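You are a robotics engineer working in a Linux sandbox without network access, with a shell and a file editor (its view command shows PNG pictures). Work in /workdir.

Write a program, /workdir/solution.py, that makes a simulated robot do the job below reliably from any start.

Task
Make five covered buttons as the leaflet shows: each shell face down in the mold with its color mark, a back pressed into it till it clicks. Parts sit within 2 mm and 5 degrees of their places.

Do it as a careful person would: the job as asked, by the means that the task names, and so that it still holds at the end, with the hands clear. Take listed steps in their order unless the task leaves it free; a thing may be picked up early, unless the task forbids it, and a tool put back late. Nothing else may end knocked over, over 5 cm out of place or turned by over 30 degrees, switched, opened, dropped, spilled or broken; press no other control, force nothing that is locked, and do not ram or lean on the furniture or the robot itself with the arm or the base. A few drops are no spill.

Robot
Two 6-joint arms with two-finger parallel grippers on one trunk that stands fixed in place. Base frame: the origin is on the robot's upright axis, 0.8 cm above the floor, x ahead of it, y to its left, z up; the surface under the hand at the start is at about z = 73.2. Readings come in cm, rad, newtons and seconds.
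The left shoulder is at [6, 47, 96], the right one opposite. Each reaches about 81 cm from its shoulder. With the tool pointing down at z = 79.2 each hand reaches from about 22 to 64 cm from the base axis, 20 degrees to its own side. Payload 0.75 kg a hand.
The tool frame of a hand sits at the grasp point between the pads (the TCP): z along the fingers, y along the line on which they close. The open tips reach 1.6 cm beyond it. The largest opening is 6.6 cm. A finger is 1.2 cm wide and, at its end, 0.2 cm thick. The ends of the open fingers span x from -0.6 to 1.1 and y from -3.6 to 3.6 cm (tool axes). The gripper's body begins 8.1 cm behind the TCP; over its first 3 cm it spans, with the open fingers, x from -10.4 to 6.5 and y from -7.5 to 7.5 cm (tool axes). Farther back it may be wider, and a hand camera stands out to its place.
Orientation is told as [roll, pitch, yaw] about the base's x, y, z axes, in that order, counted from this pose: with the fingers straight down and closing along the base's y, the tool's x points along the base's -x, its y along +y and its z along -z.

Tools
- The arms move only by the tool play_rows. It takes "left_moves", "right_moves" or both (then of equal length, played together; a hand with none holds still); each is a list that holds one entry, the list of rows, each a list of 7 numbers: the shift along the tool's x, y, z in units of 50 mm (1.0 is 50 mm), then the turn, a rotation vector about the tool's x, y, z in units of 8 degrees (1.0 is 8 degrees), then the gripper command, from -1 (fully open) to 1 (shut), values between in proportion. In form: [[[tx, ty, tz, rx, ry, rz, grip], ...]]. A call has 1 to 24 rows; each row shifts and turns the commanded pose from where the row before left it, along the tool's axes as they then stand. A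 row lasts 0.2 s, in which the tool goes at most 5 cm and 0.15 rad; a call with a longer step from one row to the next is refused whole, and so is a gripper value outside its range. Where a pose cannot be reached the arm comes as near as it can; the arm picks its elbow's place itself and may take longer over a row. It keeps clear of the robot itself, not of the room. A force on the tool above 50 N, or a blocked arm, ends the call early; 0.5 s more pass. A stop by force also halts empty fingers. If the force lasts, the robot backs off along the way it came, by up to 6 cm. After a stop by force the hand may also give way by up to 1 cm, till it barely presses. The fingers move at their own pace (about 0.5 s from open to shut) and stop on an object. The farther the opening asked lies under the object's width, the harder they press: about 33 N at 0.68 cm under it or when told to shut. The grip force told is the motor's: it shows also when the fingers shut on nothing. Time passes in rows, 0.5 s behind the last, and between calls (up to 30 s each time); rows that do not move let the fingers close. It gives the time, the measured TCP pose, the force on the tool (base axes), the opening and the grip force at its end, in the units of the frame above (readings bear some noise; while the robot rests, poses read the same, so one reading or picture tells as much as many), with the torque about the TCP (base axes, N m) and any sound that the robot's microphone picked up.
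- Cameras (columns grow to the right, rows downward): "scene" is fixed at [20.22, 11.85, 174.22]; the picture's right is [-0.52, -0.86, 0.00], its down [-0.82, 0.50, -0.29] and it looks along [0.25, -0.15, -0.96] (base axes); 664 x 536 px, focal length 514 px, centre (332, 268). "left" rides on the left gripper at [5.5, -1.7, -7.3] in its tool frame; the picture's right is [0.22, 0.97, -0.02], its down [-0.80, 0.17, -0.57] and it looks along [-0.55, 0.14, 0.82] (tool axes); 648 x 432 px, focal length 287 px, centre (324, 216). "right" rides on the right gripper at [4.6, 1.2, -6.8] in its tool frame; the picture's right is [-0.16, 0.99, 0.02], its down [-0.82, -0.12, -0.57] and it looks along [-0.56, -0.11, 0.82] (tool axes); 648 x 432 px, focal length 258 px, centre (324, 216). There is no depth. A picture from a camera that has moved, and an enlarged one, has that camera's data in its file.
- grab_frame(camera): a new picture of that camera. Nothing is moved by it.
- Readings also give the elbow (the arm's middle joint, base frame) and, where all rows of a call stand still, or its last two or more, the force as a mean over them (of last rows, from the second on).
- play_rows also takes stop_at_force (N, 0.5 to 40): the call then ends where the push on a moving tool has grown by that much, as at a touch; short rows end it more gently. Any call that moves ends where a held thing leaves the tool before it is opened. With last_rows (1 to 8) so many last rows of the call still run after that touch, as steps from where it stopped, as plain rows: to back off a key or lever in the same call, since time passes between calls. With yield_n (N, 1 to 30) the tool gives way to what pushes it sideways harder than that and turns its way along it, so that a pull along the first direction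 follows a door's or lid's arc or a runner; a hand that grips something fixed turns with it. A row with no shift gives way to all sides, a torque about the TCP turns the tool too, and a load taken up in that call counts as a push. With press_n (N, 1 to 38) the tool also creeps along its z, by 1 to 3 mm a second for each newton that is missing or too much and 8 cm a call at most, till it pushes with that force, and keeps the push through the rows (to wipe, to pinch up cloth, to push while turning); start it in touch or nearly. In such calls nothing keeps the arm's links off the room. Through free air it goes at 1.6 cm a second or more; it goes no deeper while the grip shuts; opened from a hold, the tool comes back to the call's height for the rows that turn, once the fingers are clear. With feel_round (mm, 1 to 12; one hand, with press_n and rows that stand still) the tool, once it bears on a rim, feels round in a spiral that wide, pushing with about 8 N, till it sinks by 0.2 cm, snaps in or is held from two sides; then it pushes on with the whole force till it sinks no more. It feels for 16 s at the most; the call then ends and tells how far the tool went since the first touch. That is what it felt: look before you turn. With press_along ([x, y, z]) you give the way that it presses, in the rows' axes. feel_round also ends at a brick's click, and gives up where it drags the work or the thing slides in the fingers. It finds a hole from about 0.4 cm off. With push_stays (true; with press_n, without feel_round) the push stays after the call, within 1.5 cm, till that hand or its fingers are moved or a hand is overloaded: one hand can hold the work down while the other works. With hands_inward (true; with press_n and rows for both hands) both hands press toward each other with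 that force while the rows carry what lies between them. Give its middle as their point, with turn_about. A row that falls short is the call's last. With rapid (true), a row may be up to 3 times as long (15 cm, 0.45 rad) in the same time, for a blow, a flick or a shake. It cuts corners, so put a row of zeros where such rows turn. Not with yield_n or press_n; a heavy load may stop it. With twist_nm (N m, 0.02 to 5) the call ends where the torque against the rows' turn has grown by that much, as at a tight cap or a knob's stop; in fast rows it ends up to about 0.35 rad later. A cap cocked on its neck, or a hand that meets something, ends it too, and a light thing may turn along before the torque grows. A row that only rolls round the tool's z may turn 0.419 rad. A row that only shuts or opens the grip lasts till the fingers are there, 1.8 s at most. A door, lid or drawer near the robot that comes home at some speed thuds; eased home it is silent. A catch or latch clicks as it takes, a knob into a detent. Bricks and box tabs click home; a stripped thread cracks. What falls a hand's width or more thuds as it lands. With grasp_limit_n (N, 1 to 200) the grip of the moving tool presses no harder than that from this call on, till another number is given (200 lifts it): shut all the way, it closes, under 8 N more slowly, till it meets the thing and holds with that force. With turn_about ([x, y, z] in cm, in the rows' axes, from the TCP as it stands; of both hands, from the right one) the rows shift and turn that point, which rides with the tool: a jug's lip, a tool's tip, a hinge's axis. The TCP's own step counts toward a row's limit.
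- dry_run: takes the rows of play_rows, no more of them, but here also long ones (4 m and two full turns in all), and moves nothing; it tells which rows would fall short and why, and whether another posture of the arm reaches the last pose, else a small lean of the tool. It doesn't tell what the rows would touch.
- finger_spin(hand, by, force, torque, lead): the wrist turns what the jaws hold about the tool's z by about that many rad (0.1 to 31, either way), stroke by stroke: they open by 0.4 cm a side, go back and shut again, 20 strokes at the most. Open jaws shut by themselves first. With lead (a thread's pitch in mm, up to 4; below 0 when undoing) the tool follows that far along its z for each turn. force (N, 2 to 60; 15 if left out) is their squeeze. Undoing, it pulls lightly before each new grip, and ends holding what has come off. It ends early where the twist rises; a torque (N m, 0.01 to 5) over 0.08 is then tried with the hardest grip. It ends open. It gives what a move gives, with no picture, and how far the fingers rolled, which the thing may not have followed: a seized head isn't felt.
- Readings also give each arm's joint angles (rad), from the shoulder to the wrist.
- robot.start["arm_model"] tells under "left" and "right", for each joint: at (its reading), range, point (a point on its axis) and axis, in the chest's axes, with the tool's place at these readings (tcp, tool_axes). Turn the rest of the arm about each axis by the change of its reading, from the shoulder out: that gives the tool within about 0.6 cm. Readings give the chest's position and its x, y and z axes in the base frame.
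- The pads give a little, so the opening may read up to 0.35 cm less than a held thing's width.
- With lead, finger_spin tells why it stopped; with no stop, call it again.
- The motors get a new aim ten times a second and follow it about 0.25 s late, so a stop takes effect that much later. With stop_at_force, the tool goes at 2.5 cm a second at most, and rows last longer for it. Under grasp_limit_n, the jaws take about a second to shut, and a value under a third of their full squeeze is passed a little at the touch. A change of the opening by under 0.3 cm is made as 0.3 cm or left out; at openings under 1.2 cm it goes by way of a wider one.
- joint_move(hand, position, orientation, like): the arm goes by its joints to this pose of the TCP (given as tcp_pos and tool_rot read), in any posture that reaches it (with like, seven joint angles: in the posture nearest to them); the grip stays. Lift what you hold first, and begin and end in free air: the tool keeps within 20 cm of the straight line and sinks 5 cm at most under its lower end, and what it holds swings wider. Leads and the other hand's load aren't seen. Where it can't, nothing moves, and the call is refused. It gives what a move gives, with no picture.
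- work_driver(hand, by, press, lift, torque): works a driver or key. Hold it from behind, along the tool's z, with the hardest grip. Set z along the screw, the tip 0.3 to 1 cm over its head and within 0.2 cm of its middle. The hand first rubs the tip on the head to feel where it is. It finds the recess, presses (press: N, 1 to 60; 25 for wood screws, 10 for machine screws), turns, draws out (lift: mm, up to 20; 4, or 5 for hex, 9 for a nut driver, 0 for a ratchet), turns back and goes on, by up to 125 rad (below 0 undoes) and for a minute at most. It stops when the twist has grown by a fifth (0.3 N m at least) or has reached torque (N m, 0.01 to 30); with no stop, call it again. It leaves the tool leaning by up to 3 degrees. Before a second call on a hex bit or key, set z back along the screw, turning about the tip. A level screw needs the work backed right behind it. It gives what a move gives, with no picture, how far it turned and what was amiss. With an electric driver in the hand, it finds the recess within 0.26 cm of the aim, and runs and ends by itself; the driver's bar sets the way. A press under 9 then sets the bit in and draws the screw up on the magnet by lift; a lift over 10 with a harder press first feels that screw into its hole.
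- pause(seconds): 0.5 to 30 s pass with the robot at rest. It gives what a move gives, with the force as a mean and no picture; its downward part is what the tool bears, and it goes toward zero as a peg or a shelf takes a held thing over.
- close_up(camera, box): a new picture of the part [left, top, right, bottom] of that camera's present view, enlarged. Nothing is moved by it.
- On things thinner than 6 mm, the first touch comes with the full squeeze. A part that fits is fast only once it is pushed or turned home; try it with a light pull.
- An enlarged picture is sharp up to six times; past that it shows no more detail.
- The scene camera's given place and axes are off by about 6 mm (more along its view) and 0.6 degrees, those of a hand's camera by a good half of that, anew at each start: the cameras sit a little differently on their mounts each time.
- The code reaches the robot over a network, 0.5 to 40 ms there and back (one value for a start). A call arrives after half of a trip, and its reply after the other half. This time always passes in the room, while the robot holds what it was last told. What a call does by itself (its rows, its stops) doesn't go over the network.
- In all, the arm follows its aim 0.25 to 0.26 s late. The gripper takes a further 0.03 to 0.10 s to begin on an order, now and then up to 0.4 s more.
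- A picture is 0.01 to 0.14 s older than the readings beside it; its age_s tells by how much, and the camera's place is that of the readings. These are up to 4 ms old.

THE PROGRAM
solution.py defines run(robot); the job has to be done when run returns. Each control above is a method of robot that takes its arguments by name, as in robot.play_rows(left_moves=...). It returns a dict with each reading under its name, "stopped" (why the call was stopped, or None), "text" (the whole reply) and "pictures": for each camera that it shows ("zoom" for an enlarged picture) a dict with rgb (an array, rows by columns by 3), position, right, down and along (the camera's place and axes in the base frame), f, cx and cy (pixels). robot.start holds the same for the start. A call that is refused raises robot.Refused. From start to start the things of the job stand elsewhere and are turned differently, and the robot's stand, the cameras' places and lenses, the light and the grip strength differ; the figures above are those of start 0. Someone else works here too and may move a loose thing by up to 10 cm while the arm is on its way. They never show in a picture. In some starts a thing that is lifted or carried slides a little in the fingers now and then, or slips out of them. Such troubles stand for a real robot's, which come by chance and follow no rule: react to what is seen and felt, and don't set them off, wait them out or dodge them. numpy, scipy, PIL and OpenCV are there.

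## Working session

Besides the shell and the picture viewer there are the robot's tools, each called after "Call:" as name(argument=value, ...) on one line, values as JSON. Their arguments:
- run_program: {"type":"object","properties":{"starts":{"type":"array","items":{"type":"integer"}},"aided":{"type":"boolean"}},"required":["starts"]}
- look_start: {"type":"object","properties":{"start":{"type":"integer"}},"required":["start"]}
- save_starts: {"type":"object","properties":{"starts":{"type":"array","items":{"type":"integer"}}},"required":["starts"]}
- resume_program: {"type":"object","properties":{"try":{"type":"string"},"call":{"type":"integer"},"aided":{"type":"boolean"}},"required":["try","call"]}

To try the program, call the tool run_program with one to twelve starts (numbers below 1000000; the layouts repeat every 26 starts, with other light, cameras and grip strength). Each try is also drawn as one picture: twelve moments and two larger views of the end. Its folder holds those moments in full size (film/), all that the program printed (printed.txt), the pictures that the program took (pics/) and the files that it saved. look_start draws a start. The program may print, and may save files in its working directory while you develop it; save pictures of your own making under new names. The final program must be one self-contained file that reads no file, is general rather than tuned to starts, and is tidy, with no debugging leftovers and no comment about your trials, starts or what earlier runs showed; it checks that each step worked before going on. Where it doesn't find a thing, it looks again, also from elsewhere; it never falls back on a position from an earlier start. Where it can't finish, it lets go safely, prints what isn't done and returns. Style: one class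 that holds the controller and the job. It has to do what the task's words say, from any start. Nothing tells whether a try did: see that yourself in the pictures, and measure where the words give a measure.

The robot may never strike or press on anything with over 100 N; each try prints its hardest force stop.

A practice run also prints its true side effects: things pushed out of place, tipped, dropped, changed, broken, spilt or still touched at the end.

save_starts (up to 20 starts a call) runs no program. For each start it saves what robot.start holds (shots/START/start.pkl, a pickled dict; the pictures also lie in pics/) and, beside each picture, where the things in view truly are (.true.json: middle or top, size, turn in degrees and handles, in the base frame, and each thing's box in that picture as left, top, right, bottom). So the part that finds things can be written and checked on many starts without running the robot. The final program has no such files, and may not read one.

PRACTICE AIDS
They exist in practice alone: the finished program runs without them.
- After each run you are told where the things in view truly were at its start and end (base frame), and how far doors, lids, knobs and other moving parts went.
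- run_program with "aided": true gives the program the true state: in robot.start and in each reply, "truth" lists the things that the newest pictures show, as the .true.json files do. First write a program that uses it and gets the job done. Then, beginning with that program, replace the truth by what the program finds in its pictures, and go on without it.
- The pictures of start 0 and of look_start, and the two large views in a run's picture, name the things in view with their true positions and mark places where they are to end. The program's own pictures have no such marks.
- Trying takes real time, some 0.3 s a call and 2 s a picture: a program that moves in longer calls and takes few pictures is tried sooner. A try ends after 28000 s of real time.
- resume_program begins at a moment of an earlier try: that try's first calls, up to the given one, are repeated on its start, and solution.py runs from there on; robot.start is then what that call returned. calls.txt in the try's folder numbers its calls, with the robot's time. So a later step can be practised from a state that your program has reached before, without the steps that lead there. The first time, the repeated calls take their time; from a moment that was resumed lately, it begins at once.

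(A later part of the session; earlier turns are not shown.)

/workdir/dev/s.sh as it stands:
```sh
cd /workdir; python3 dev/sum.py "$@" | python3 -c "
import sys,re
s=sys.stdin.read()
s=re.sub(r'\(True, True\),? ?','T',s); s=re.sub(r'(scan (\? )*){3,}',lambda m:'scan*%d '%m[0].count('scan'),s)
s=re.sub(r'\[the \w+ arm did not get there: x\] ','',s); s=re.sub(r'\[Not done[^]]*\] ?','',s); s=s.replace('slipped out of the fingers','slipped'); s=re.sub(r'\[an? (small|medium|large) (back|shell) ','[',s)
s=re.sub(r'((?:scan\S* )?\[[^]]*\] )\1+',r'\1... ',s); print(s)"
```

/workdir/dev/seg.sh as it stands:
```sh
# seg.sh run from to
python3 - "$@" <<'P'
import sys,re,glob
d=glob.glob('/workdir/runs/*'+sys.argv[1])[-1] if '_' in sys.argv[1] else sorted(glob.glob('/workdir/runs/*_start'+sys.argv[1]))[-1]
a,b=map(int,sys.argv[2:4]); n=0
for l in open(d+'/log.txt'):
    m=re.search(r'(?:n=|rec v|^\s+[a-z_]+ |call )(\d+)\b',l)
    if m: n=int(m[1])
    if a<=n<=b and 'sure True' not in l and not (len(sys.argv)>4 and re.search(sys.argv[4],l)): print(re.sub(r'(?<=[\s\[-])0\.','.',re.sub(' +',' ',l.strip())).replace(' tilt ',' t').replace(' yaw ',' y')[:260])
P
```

Call:
run_program(starts=[7,33,59,85,73,99,13,16], aided=true)

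```text
start 7: the program ran to its end; ended at 572 s after 542 calls; force stops 0; side effects: none; picture: runs/040_start7/film.png
truly, at the start (base frame, cm): mold block middle [54.1, 0.1, 74.6], turned -88.0 degrees; button shell middle [58.8, 28.7, 75.2], turned -88.0 degrees; button shell middle [50.7, 20.0, 75.2], turned -88.0 degrees; button shell middle [67.1, 24.0, 75.2], turned -88.0 degrees; button shell middle [50.4, 28.3, 75.2], turned -88.0 degrees; button shell middle [59.2, 20.4, 75.2], turned -88.0 degrees; small button back middle [55.9, -33.4, 74.8], turned -138.0 degrees; medium button back middle [74.9, -29.1, 73.8], turned -34.0 degrees; large button back middle [49.7, -36.0, 74.8], turned 167.0 degrees; medium button back middle [48.7, -27.3, 74.6], turned 101.0 degrees; small button back middle [46.7, -19.7, 73.8], turned -159.0 degrees; shell board middle [58.5, 26.8, 73.9], turned -88.0 degrees; backs board middle [60.8, -26.2, 73.7], turned -88.0 degrees
truly, at the end (base frame, cm): mold block middle [54.2, 0.0, 74.6], turned -88.0 degrees; button shell middle [54.6, 10.5, 75.8], turned -89.0 degrees; button shell middle [54.8, 5.8, 75.8], turned -117.0 degrees; button shell middle [55.0, 0.1, 75.8], turned -101.0 degrees; button shell middle [55.1, -5.7, 75.8], turned 176.0 degrees; button shell middle [55.3, -10.4, 75.8], turned -165.0 degrees; small button back middle [55.3, -10.4, 76.6], turned -89.0 degrees; medium button back middle [55.1, -5.7, 76.6], turned 92.0 degrees; large button back middle [55.0, 0.1, 76.6], turned 92.0 degrees; medium button back middle [54.8, 5.8, 76.6], turned 92.0 degrees; small button back middle [54.6, 10.5, 76.6], turned -87.0 degrees; shell board middle [58.5, 26.8, 73.9], turned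 -88.0 degrees; folded yellow t-shirt middle [55.7, 55.7, 76.3], turned -86.0 degrees; backs board middle [60.8, -26.2, 73.7], turned -88.0 degrees; folded yellow t-shirt middle [56.7, 56.2, 74.2], turned -89.0 degrees

start 33: the program ran to its end; ended at 645 s after 635 calls; force stops 0; side effects: none; picture: runs/040_start33/film.png
truly, at the start (base frame, cm): mold block middle [54.1, 0.1, 74.6], turned -88.0 degrees; button shell middle [58.8, 28.7, 75.2], turned -88.0 degrees; button shell middle [50.7, 20.0, 75.2], turned -88.0 degrees; button shell middle [67.0, 24.1, 75.2], turned -88.0 degrees; button shell middle [50.4, 28.3, 75.2], turned -88.0 degrees; button shell middle [59.2, 20.4, 75.2], turned -88.0 degrees; small button back middle [55.9, -33.4, 74.8], turned -138.0 degrees; medium button back middle [74.9, -29.0, 73.8], turned -34.0 degrees; large button back middle [49.7, -35.9, 74.8], turned 167.0 degrees; medium button back middle [48.7, -27.3, 74.6], turned 101.0 degrees; small button back middle [46.7, -19.6, 73.8], turned -159.0 degrees; backs board middle [60.8, -26.1, 73.7], turned -88.0 degrees; shell board middle [58.5, 26.8, 73.9], turned -88.0 degrees
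truly, at the end (base frame, cm): mold block middle [54.0, 0.1, 74.6], turned -87.0 degrees; button shell middle [54.3, 10.6, 75.8], turned -116.0 degrees; button shell middle [54.5, 6.0, 75.8], turned -104.0 degrees; button shell middle [54.7, 0.2, 75.8], turned -103.0 degrees; button shell middle [55.1, -5.6, 75.8], turned -117.0 degrees; button shell middle [55.2, -10.3, 75.8], turned -155.0 degrees; small button back middle [55.2, -10.3, 76.6], turned -88.0 degrees; medium button back middle [55.1, -5.6, 76.6], turned 92.0 degrees; large button back middle [54.7, 0.2, 76.6], turned -85.0 degrees; medium button back middle [54.5, 6.0, 76.6], turned 93.0 degrees; small button back middle [54.3, 10.6, 76.6], turned -87.0 degrees; shell board middle [58.5, 26.8, 73.9], turned -88.0 degrees; backs board middle [60.8, -26.1, 73.7], turned -88.0 degrees

start 59: the program ran to its end; ended at 548 s after 537 calls; force stops 0; side effects: none; picture: runs/040_start59/film.png
truly, at the start (base frame, cm): mold block middle [54.1, 0.1, 74.6], turned -88.0 degrees; button shell middle [58.8, 28.7, 75.2], turned -88.0 degrees; button shell middle [50.7, 20.0, 75.2], turned -88.0 degrees; button shell middle [67.1, 24.0, 75.2], turned -88.0 degrees; button shell middle [50.4, 28.3, 75.2], turned -88.0 degrees; button shell middle [59.2, 20.4, 75.2], turned -88.0 degrees; small button back middle [55.9, -33.4, 74.8], turned -138.0 degrees; medium button back middle [74.9, -29.1, 73.8], turned -34.0 degrees; large button back middle [49.7, -36.0, 74.8], turned 167.0 degrees; medium button back middle [48.7, -27.3, 74.6], turned 101.0 degrees; small button back middle [46.7, -19.7, 73.8], turned -159.0 degrees; backs board middle [60.8, -26.2, 73.7], turned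 -88.0 degrees
truly, at the end (base frame, cm): mold block middle [54.1, 0.1, 74.6], turned -88.0 degrees; button shell middle [54.4, 10.5, 75.8], turned -114.0 degrees; button shell middle [54.6, 5.9, 75.8], turned -124.0 degrees; button shell middle [54.9, 0.1, 75.8], turned -107.0 degrees; button shell middle [55.1, -5.7, 75.8], turned 175.0 degrees; button shell middle [55.3, -10.3, 75.8], turned -156.0 degrees; small button back middle [55.3, -10.3, 76.6], turned -89.0 degrees; medium button back middle [55.1, -5.7, 76.6], turned 91.0 degrees; large button back middle [54.9, 0.1, 76.6], turned -87.0 degrees; medium button back middle [54.6, 5.9, 76.6], turned 95.0 degrees; small button back middle [54.4, 10.5, 76.6], turned -88.0 degrees; shell board middle [58.5, 26.8, 73.9], turned -88.0 degrees; folded yellow t-shirt middle [55.7, 55.7, 76.3], turned -86.0 degrees; backs board middle [60.8, -26.2, 73.7], turned -88.0 degrees; folded yellow t-shirt middle [56.7, 56.2, 74.2], turned -89.0 degrees

start 85: the program ran to its end; ended at 659 s after 638 calls; force stops 0; side effects: none; picture: runs/040_start85/film.png
truly, at the start (base frame, cm): mold block middle [54.1, 0.1, 74.6], turned -88.0 degrees; button shell middle [58.8, 28.7, 75.2], turned -88.0 degrees; button shell middle [50.7, 20.0, 75.2], turned -88.0 degrees; button shell middle [67.0, 24.1, 75.2], turned -88.0 degrees; button shell middle [50.4, 28.3, 75.2], turned -88.0 degrees; button shell middle [59.2, 20.4, 75.2], turned -88.0 degrees; small button back middle [55.9, -33.4, 74.8], turned -138.0 degrees; medium button back middle [74.9, -29.0, 73.8], turned -34.0 degrees; large button back middle [49.7, -35.9, 74.8], turned 167.0 degrees; medium button back middle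 [48.7, -27.3, 74.6], turned 101.0 degrees; small button back middle [46.7, -19.6, 73.8], turned -159.0 degrees; shell board middle [58.5, 26.8, 73.9], turned -88.0 degrees
truly, at the end (base frame, cm): mold block middle [54.1, 0.1, 74.6], turned -88.0 degrees; button shell middle [54.4, 10.6, 75.8], turned -107.0 degrees; button shell middle [54.6, 5.9, 75.8], turned -109.0 degrees; button shell middle [54.9, 0.1, 75.8], turned -100.0 degrees; button shell middle [55.1, -5.6, 75.8], turned -170.0 degrees; button shell middle [55.3, -10.3, 75.8], turned -153.0 degrees; small button back middle [55.3, -10.3, 76.6], turned -88.0 degrees; medium button back middle [55.1, -5.6, 76.6], turned 93.0 degrees; large button back middle [54.9, 0.1, 76.6], turned 91.0 degrees; medium button back middle [54.6, 5.9, 76.6], turned 94.0 degrees; small button back middle [54.4, 10.6, 76.6], turned -87.0 degrees; shell board middle [58.5, 26.8, 73.9], turned -88.0 degrees; folded yellow t-shirt middle [55.7, 55.8, 76.3], turned -86.0 degrees; backs board middle [60.8, -26.1, 73.7], turned -87.0 degrees; folded yellow t-shirt middle [56.7, 56.2, 74.2], turned -89.0 degrees

start 73: the program ran to its end; ended at 600 s after 552 calls; force stops 0; side effects: none; picture: runs/040_start73/film.png
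truly, at the start (base frame, cm): mold block middle [55.6, -3.3, 76.3], turned -82.0 degrees; button shell middle [57.4, 25.5, 77.0], turned -82.0 degrees; button shell middle [50.8, 16.3, 77.0], turned -82.0 degrees; button shell middle [65.5, 21.7, 77.0], turned -82.0 degrees; button shell middle [49.6, 24.4, 77.0], turned -82.0 degrees; button shell middle [58.6, 17.4, 77.0], turned -82.0 degrees; small button back middle [55.8, -28.5, 76.4], turned -106.0 degrees; medium button back middle [72.7, -36.9, 76.4], turned 29.0 degrees; large button back middle [55.6, -36.1, 76.4], turned -67.0 degrees; medium button back middle [65.0, -38.6, 76.4], turned -81.0 degrees; small button back middle [56.0, -20.1, 76.4], turned 94.0 degrees; folded yellow t-shirt middle [51.7, 52.2, 78.0], turned -81.0 degrees; folded yellow t-shirt middle [52.7, 52.7, 75.9], turned -83.0 degrees
truly, at the end (base frame, cm): mold block middle [55.5, -3.4, 76.3], turned -82.0 degrees; button shell middle [54.8, 7.2, 77.5], turned -86.0 degrees; button shell middle [55.4, 2.5, 77.5], turned -55.0 degrees; button shell middle [56.2, -3.2, 77.5], turned -73.0 degrees; button shell middle [57.2, -9.1, 77.5], turned -161.0 degrees; button shell middle [57.8, -13.7, 77.5], turned 158.0 degrees; small button back middle [57.8, -13.7, 78.3], turned -81.0 degrees; medium button back middle [57.2, -9.1, 78.3], turned 98.0 degrees; large button back middle [56.2, -3.2, 78.3], turned -82.0 degrees; medium button back middle [55.4, 2.5, 78.3], turned 99.0 degrees; small button back middle [54.8, 7.2, 78.3], turned 100.0 degrees; folded yellow t-shirt middle [51.7, 52.2, 78.0], turned -81.0 degrees; folded yellow t-shirt middle [52.7, 52.7, 75.9], turned -83.0 degrees; shell board middle [57.3, 23.7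, 75.7], turned -82.0 degrees; backs board middle [66.1, -29.3, 75.4], turned -88.0 degrees

start 99: the program ran to its end; ended at 654 s after 632 calls; force stops 0; side effects: none; picture: runs/040_start99/film.png
truly, at the start (base frame, cm): mold block middle [55.6, -3.3, 76.3], turned -82.0 degrees; button shell middle [57.4, 25.5, 77.0], turned -82.0 degrees; button shell middle [50.8, 16.3, 77.0], turned -82.0 degrees; button shell middle [65.5, 21.7, 77.0], turned -82.0 degrees; button shell middle [49.6, 24.4, 77.0], turned -82.0 degrees; button shell middle [58.6, 17.4, 77.0], turned -82.0 degrees; small button back middle [55.8, -28.5, 76.4], turned -106.0 degrees; medium button back middle [72.7, -36.9, 76.4], turned 29.0 degrees; large button back middle [55.6, -36.1, 76.4], turned -67.0 degrees; medium button back middle [65.0, -38.6, 76.4], turned -81.0 degrees; small button back middle [56.0, -20.1, 76.4], turned 94.0 degrees; folded yellow t-shirt middle [51.7, 52.2, 78.0], turned -81.0 degrees; folded yellow t-shirt middle [52.7, 52.7, 75.9], turned -83.0 degrees
truly, at the end (base frame, cm): mold block middle [55.6, -3.3, 76.3], turned -82.0 degrees; button shell middle [54.9, 7.2, 77.5], turned -89.0 degrees; button shell middle [55.5, 2.5, 77.5], turned -46.0 degrees; button shell middle [56.3, -3.2, 77.5], turned -61.0 degrees; button shell middle [57.1, -9.1, 77.5], turned -140.0 degrees; button shell middle [57.8, -13.7, 77.5], turned -122.0 degrees; small button back middle [57.8, -13.7, 78.3], turned -83.0 degrees; medium button back middle [57.1, -9.1, 78.3], turned 97.0 degrees; large button back middle [56.3, -3.2, 78.3], turned 97.0 degrees; medium button back middle [55.5, 2.5, 78.3], turned 100.0 degrees; small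 button back middle [54.9, 7.2, 78.3], turned 99.0 degrees; folded yellow t-shirt middle [51.7, 52.2, 78.0], turned -81.0 degrees; folded yellow t-shirt middle [52.7, 52.7, 75.9], turned -83.0 degrees; shell board middle [57.3, 23.7, 75.7], turned -82.0 degrees; backs board middle [66.1, -29.3, 75.4], turned -88.0 degrees

start 13: the program ran to its end; ended at 473 s after 480 calls; force stops 0; side effects: none; picture: runs/040_start13/film.png
truly, at the start (base frame, cm): mold block middle [48.3, 1.0, 75.3], turned -82.0 degrees; button shell middle [50.1, 29.9, 76.0], turned -82.0 degrees; button shell middle [43.2, 20.6, 76.0], turned -82.0 degrees; button shell middle [58.5, 26.1, 76.0], turned -82.0 degrees; button shell middle [42.1, 28.7, 76.0], turned -82.0 degrees; button shell middle [51.3, 21.7, 76.0], turned -82.0 degrees; small button back middle [49.1, -33.1, 75.5], turned 48.0 degrees; medium button back middle [59.0, -33.6, 75.5], turned 43.0 degrees; large button back middle [64.9, -20.5, 75.5], turned -97.0 degrees; medium button back middle [42.6, -19.4, 74.5], turned 117.0 degrees; small button back middle [71.4, -24.2, 74.5], turned -172.0 degrees; shell board middle [50.0, 28.0, 74.7], turned -82.0 degrees
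truly, at the end (base frame, cm): mold block middle [48.3, 1.0, 75.3], turned -82.0 degrees; button shell middle [47.5, 12.4, 76.7], turned -102.0 degrees; button shell middle [48.3, 7.3, 76.7], turned -78.0 degrees; button shell middle [49.2, 1.1, 76.7], turned -115.0 degrees; button shell middle [50.0, -5.1, 76.7], turned -4.0 degrees; button shell middle [50.7, -10.2, 76.7], turned -149.0 degrees; small button back middle [50.7, -10.2, 77.5], turned 96.0 degrees; medium button back middle [50.0, -5.1, 77.5], turned 99.0 degrees; large button back middle [49.2, 1.1, 77.5], turned -84.0 degrees; medium button back middle [48.3, 7.3, 77.5], turned 96.0 degrees; small button back middle [47.5, 12.4, 77.5], turned -80.0 degrees; shell board middle [50.0, 28.0, 74.7], turned -82.0 degrees; folded yellow t-shirt middle [44.4, 56.5, 77.0], turned -81.0 degrees; folded yellow t-shirt middle [45.4, 57.1, 74.9], turned -83.0 degrees; backs board middle [57.5, -24.5, 74.4], turned -82.0 degrees

start 16: the program ran to its end; ended at 548 s after 513 calls; force stops 0; side effects: none; picture: runs/040_start16/film.png
truly, at the start (base frame, cm): mold block middle [52.8, -0.6, 76.4], turned -93.0 degrees; button shell middle [60.2, 27.2, 77.1], turned -93.0 degrees; button shell middle [51.4, 19.9, 77.1], turned -93.0 degrees; button shell middle [67.9, 22.1, 77.1], turned -93.0 degrees; button shell middle [51.8, 27.7, 77.1], turned -93.0 degrees; button shell middle [59.8, 19.5, 77.1], turned -93.0 degrees; small button back middle [43.1, -24.0, 75.5], turned 172.0 degrees; medium button back middle [53.6, -37.7, 76.1], turned -79.0 degrees; large button back middle [65.2, -25.1, 76.5], turned -108.0 degrees; medium button back middle [49.2, -21.2, 76.5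], turned -83.0 degrees; small button back middle [62.6, -35.9, 76.5], turned -57.0 degrees; folded yellow t-shirt middle [59.8, 54.6, 78.0], turned -92.0 degrees; folded yellow t-shirt middle [60.9, 54.9, 75.8], turned -95.0 degrees; backs board middle [56.8, -27.4, 75.3], turned -93.0 degrees
truly, at the end (base frame, cm): mold block middle [52.8, -0.6, 76.4], turned -93.0 degrees; button shell middle [54.2, 11.1, 77.7], turned -111.0 degrees; button shell middle [54.0, 5.8, 77.7], turned -54.0 degrees; button shell middle [53.5, -0.7, 77.7], turned -115.0 degrees; button shell middle [53.2, -7.2, 77.7], turned -149.0 degrees; button shell middle [52.9, -12.4, 77.7], turned -143.0 degrees; small button back middle [54.2, 11.1, 78.6], turned 88.0 degrees; medium button back middle [53.2, -7.2, 78.6], turned 86.0 degrees; large button back middle [53.5, -0.7, 78.6], turned -94.0 degrees; medium button back middle [54.0, 5.8, 78.6], turned -93.0 degrees; small button back middle [52.9, -12.4, 78.6], turned 87.0 degrees; backs board middle [56.8, -27.4, 75.3], turned -93.0 degrees; shell board middle [59.7, 25.5, 75.7], turned -93.0 degrees; folded yellow t-shirt middle [59.8, 54.6, 78.0], turned -92.0 degrees; folded yellow t-shirt middle [60.9, 54.9, 75.8], turned -95.0 degrees
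```

```bash
cd /workdir && sh dev/s.sh runs/040_*
```

```text
== runs/040_start13 | 32 11.2s scan l2p5 | 69 -11.2s l6p5> r2p10 
 134 11.2b scan r10p40> l1p5 S[-0.03, 0.13, 0.09] -87.6 t0.0 | 206 -11.2b r1p10 | 247 6.2s l2p10 | 277 -6.2s l4p35 | 304 6.2b r6p-0> l1p10 | 373 -6.2b r2p20 | 412 0.0s l2p20 | 439 0.0b r8p35k14 
 479 0.0b [All five buttons are made.] 
 END 1.0116 [[28.3, 9.1, 2.9]] [TTTTT]
== runs/040_start16 
 32 11.2s scan*3 l2p10 ? S[-0.16, -0.02, -0.01] -15.0 t0.0 | 81 -11.2s l6p15> r2p10 
 132 11.2b scan r7p5> l2p15 [is not where it was] scan l2p-15 S[0.04, 0.04, 0.15] -89.7 t0.0 | 219 -11.2b r2p10 | 258 6.2s l2p20 | 289 -6.2s l6p5> r2p20 | 348 6.2b r8p5> l3p25 | 414 -6.2b r2p20 | 445 0.0s l3p35 | 476 0.0b r5p35 
 512 0.0b [All five buttons are made.] 
 END 1.0504 [[29.4, 9.5, 3.0]] [TTTTT]
== runs/040_start33 | 32 11.2s scan l2p15 ? | 76 -11.2s l6p15> r2p20 | 137 11.2b scan r7p5> l2p20 | 205 -11.2b r3p25 | 240 6.2s l2p20 | 276 -6.2s l6p5> r2p25 | 332 6.2b r10p-10> l3p25 | 395 -6.2b r21p45k32 | 434 0.0s l3p30 
 468 0.0b r11p5> l6p40 [the back does not click] scan l18p45 
 634 0.0b [All five buttons are made.] 
 END 0.9334 [[26.1, 8.4, 2.7]] [TTTTT]
== runs/040_start59 | 32 11.2s scan l2p15 | 71 -11.2s l6p15> r2p20 | 135 11.2b scan r7p5> l2p20 | 207 -11.2b r3p25 | 244 6.2s l2p20 | 272 -6.2s l6p5> r2p25 | 333 6.2b r10p-10> l3p25 
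 394 -6.2b r22p45k32 ~414 block 0.47 [-0.22 -0. -0.02] | 435 0.0s l3p30 | 470 0.0b r12p5> l6p40 
 536 0.0b [All five buttons are made.] 
 END 0.9340 [[26.1, 8.4, 2.7]] [TTTTT]
== runs/040_start7 | 32 11.2s scan l2p15 ? 
 71 -11.2s l6p15> r2p20 [is not where it was] scan r2p15 | 146 11.2b scan r7p5> l2p20 | 240 -11.2b r3p25 | 274 6.2s l2p20 ? | 306 -6.2s l6p5> r2p25 | 360 6.2b r10p-10> l3p25 | 423 -6.2b r21p45k32 | 464 0.0s l3p30 | 501 0.0b r33p50E ? 
 541 0.0b [All five buttons are made.] 
 END 0.9337 [[26.1, 8.4, 2.7]] [TTTTT]
== runs/040_start73 | 32 11.2s scan l2p20 ? 
 73 -11.2s l6p15> r2p20 [is not where it was] scan r2p20 | 147 11.2b scan r7p10> l2p20 | 234 -11.2b r4p25 | 276 6.2s l3p30 | 307 -6.2s l6p5> r2p20 | 364 6.2b r14p20k14> l4p35 | 430 -6.2b r6p40 | 473 0.0s l6p35 | 505 0.0b r32p-25E 
 550 0.0b [All five buttons are made.] 
 END 0.9444 [[26.5, 8.5, 2.7]] [TTTTT]
== runs/040_start85 | 32 11.2s scan l2p15 | 72 -11.2s l6p15> r2p20 | 128 11.2b scan r7p5> l2p20 
 196 -11.2b r3p25 S[-0.0, -0.06, 0.14] 89.6 t0.0 | 231 6.2s l2p20 
 263 -6.2s l6p5> r2p25 [is not where it was] scan r2p25 | 340 6.2b r10p-10> l3p25 | 407 -6.2b r21p45k32 HT0.4/1 | 445 0.0s l3p35 ? 
 480 0.0b r11p5> l6p40 REFIND_BLOCKn=538 [the back does not click] scan l33p50E 
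 637 0.0b [All five buttons are made.] 
 END 0.9340 [[26.1, 8.4, 2.7]] [TTTTT]
== runs/040_start99 | 32 11.2s scan l2p20 ? | 72 -11.2s l6p15> r2p20 
 130 11.2b scan r8p10> l2p20 [is not where it was] scan l2p25 
 223 -11.2b r4p25 S[-0.05, -0.05, 0.13] 89.4 t0.0 | 262 6.2s l3p30 | 296 -6.2s l6p5> r2p20 | 357 6.2b r14p20k14> l4p35 | 426 -6.2b r7p45 | 464 0.0s l6p40 
 498 0.0b r32p-25E [the back does not click] scan r29p30E 
 631 0.0b [All five buttons are made.] 
 END 0.9448 [[26.5, 8.5, 2.7]] [TTTTT]
```

```bash
cd /workdir && for a in "33 510 590" "85 520 600" "99 505 590"; do set -- $a; echo == $1; sh dev/seg.sh 040_start$1 $2 $3 'colour|rec v|stays|look' | cut -c1-100 | awk '/^fit_block/{f=$0;next} /^held/{print f} /^press [0-9]/{p[++n]=$0;next} {if(n){print p[1]; if(n>2) print p[int(n/2)+1]; if(n>1) print p[n]; n=0} print}' | head -36; done
```

```text
== 33
fit_block 512 (v512) .08 -> ([55.7 .07 2.72] y.1 t.0 .63)
held 513 True [.67 .67 .67] [ .06 -.05 .02] [-1. -1. -.] [55.73 .23 5.61] y-89.3 t1.4 true [55.46 .2
settle 518 3 [ .04 -.02 -.07] Fz 3.20
settle 520 2 [-.02 -.04 -.02] Fz 4.20
fit_block 530 (v530) .08 -> ([55.72 .02 2.7 ] y.0 t.0 .76)
press 521 [ .09 -.08 .11] [4.5, -2.5, 6.1]
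press 524 [.03 .03 .07] [11.4, -7.0, 16.5]
press 526 [-.02 .09 .03] [13.8, -8.2, 22.1]
held 531 True [.67 .67 .67] [ .08 -.01 .02] [-1. . -1.] [55.5 .07 6.08] y-89.5 t1.2 true [55.25 .09]
settle 534 1 [ .01 -.02 .04] Fz 2.00
settle 536 2 [-.01 -.06 .09] Fz 3.70
fit_block 545 (v545) .08 -> ([55.7 .01 2.68] y.0 t.0 .69)
press 537 [-.04 -.02 .14] [-13.5, 9.4, 8.0]
press 539 [-.01 -.03 .09] [-10.5, 6.6, 16.2]
press 541 [ .01 -.04 .08] [12.8, -8.0, 20.7]
held 546 True [.69 .69 .69] [.06 .04 .02] [ . . -1.] [55.5 -.1 5.74] y-90.9 t.7 true [55.25 -.01] d3
settle 553 5 [.05 .06 .12] Fz -4.50
settle 555 2 [-.04 .05 -.01] Fz 3.40
press 556 [-. . .12] [-11.7, 8.2, 8.8]
press 558 [-.01 -. .08] [-3.8, 2.4, 14.6]
press 560 [-.1 .05 .09] [-10.2, 7.8, 22.4]
PRINT Trying again: the back does not click
fit_block 545 (v545) .08 -> ([55.7 .01 2.68] y.0 t.0 .69)
held 563 True [.65 .65 .65] [.06 .03 .04] [-. . -.] [55.65 -.02 3.17] y-89.5 t.7 true [55.35 -.01] d
settle 570 3 [ .07 -.11 .01] Fz 4.40
grip 572 1.67 .10
scan n=576 t=580 cpu=73 right back
take n=578 t=580 cpu=76 large back mold0.0
route 578 large back mold0.0 -> plan(left 18.3 w0.5 pitch45 skew0 z0.78 rest=False)
settle 588 3 [ .06 -.12 .13] Fz 3.60
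settle 590 2 [-.05 .06 .03] Fz 4.10
== 85
fit_block 521 (v521) .08 -> ([55.7 -2.55 2.67] y-.6 t.0 .58)
held 522 True [.61 .61 .61] [ .02 .04 -.07] [-. 1. -.] [54.23 -.91 5.75] y-89.7 t.5 true [53.87 -.9 
settle 526 2 [-. -.04 -.18] Fz -.70
settle 529 3 [ .08 .04 -.02] Fz 3.10
press 530 [.01 .07 .13] [-15.2, 9.7, 8.3]
press 532 [ .06 -.01 .1 ] [3.1, -1.8, 12.5]
press 533 [.01 .01 .09] [11.1, -7.5, 16.0]
spot_block 537 v537 (0.93) -> None
refind_block n=538 t=544 cpu=78
spot_block 544 v544 (0.93) -> None
fit_block 545 (v545) .08 -> ([55.7 -2.53 2.72] y-1.9 t.0 .38)
held 546 True [.67 .67 .67] [-.01 -.01 -.13] [ . 1. -.] [53.94 -1.54 6.54] y-90.8 t.5 true [53.64 -1
press 549 [-.01 -.14 .87] [-10.1, 6.7, 5.1]
settle 550 2 [-.01 -.02 -. ] Fz 3.60
press 552 [ .15 -. .44] [-16.2, 11.7, 5.1]
settle 553 3 [.13 .01 .2 ] Fz 4.40
press 554 [ .11 -.01 .34] [-9.9, 5.7, 9.1]
press 555 [ .11 -.02 .32] [-6.2, 3.8, 12.0]
spot_block 559 v559 (0.93) -> None
fit_block 560 (v560) .08 -> ([55.68 -2.53 2.7 ] y-1.8 t.0 .40)
held 561 True [.66 .66 .66] [ .03 .01 -.08] [ 1. -1. .] [54.52 -1.13 6.26] y-92.0 t1.2 true [54.16 -
settle 569 6 [ .07 -.01 -.24] Fz 1.70
settle 572 3 [-.03 .06 .13] Fz 4.70
press 573 [.06 .01 .29] [.0, .8, 6.8]
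press 575 [.02 .06 .18] [-8.1, 5.5, 14.7]
press 577 [.02 .07 .13] [11.1, -8.5, 19.6]
PRINT Trying again: the back does not click
fit_block 560 (v560) .08 -> ([55.68 -2.53 2.7 ] y-1.8 t.0 .40)
held 580 True [.67 .67 .67] [ .01 .05 -.17] [ 1. -2. .] [55.63 -2.5 3.37] y-92.4 t2.7 true [55.3 -2.
settle 586 2 [ .06 -.11 .12] Fz 4.90
grip 588 1.66 .10
scan n=592 t=605 cpu=82 right back
take n=594 t=605 cpu=84 large back mold0.0
route 594 large back mold0.0 -> plan(left 33.3 w1.2 pitch50 skew0 z0.56 rest=False)
== 99
settle 509 2 [-.01 -.11 .01] Fz 3.40
settle 511 2 [-.09 .03 -.03] Fz 2.80
grip 512 1.12 30.70
press_back n=512 t=535 cpu=74 right mold0.0
fit_block 518 (v518) .08 -> ([ 55.67 -10.2 2.74] y.1 t.0 .60)
held 519 True [.83 .83 .82] [ .01 .01 -.04] [ . -. -1.] [ 56.08 -10.3 6.99] y91.1 t1.1 true [ 55.71 
settle 529 8 [-.07 -.04 .06] Fz -6.00
settle 530 1 [-.01 . -.03] Fz .50
fit_block 540 (v540) .08 -> ([ 55.67 -10.2 2.73] y.1 t.0 .61)
press 532 [-.11 -.05 .12] [-11.2, -11.5, 8.2]
press 534 [-.12 -.07 .09] [-6.2, -6.4, 14.0]
press 536 [-.15 -.13 .08] [9.2, 8.3, 20.6]
held 541 True [.82 .82 .81] [-.01 .07 -.07] [ 1. -. -1.] [ 55.6 -10.5 5.91] y90.4 t.7 true [ 55.27 -
settle 545 2 [-.03 -.03 -.17] Fz 2.00
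settle 548 3 [.15 .15 .03] Fz 4.80
fit_block 553 (v553) .08 -> ([ 55.67 -10.19 2.73] y.2 t.0 .61)
press 549 [.11 .11 .25] [8.2, 8.7, 7.2]
held 554 True [.79 .79 .79] [-.01 .07 -.1 ] [ 1. -. -1.] [ 55.62 -10.61 5.7 ] y90.3 t1.5 true [ 55.2
settle 561 5 [.03 . .05] Fz 1.80
settle 564 3 [.1 .08 .24] Fz 4.20
press 565 [.07 .05 .45] [5.1, 5.2, 9.0]
PRINT Trying again: the back does not click
fit_block 553 (v553) .08 -> ([ 55.67 -10.19 2.73] y.2 t.0 .61)
held 568 True [.85 .85 .85] [-.03 .07 -.09] [ 1. -. -1.] [ 55.74 -10.08 3.51] y90.4 t1.1 true [ 55.3
settle 574 2 [ .04 -.06 -.05] Fz 5.00
grip 576 2.42 .10
scan n=579 t=603 cpu=79 right back
take n=581 t=603 cpu=81 large back mold0.0
route 581 large back mold0.0 -> plan(right 29.3 w1.2 pitch30 skew0 z0.45 rest=False)
settle 588 1 [ .05 -.05 .06] Fz 2.40
settle 590 2 [ .03 -.09 .05] Fz 3.20
```

```bash
cd /workdir && cat src/*.py > solution.py && python3 -m py_compile solution.py && wc -l solution.py && awk 'length>120' solution.py | wc -l && grep -n "truth\|open(\|print(" solution.py
```

```text
1583 solution.py
0
1538:                print("Trying again:", mishap)
1560:            print("Giving up:", mishap)
1571:                print(f"Not done: a {mold.size} button lacks its {'back' if mold.shell else 'shell and its back'}.")
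1573:                print(f"Not done: a {mold.size} button has clicked, but was not seen to sit in its mold.")
1575:            print("All five buttons are made.")
```

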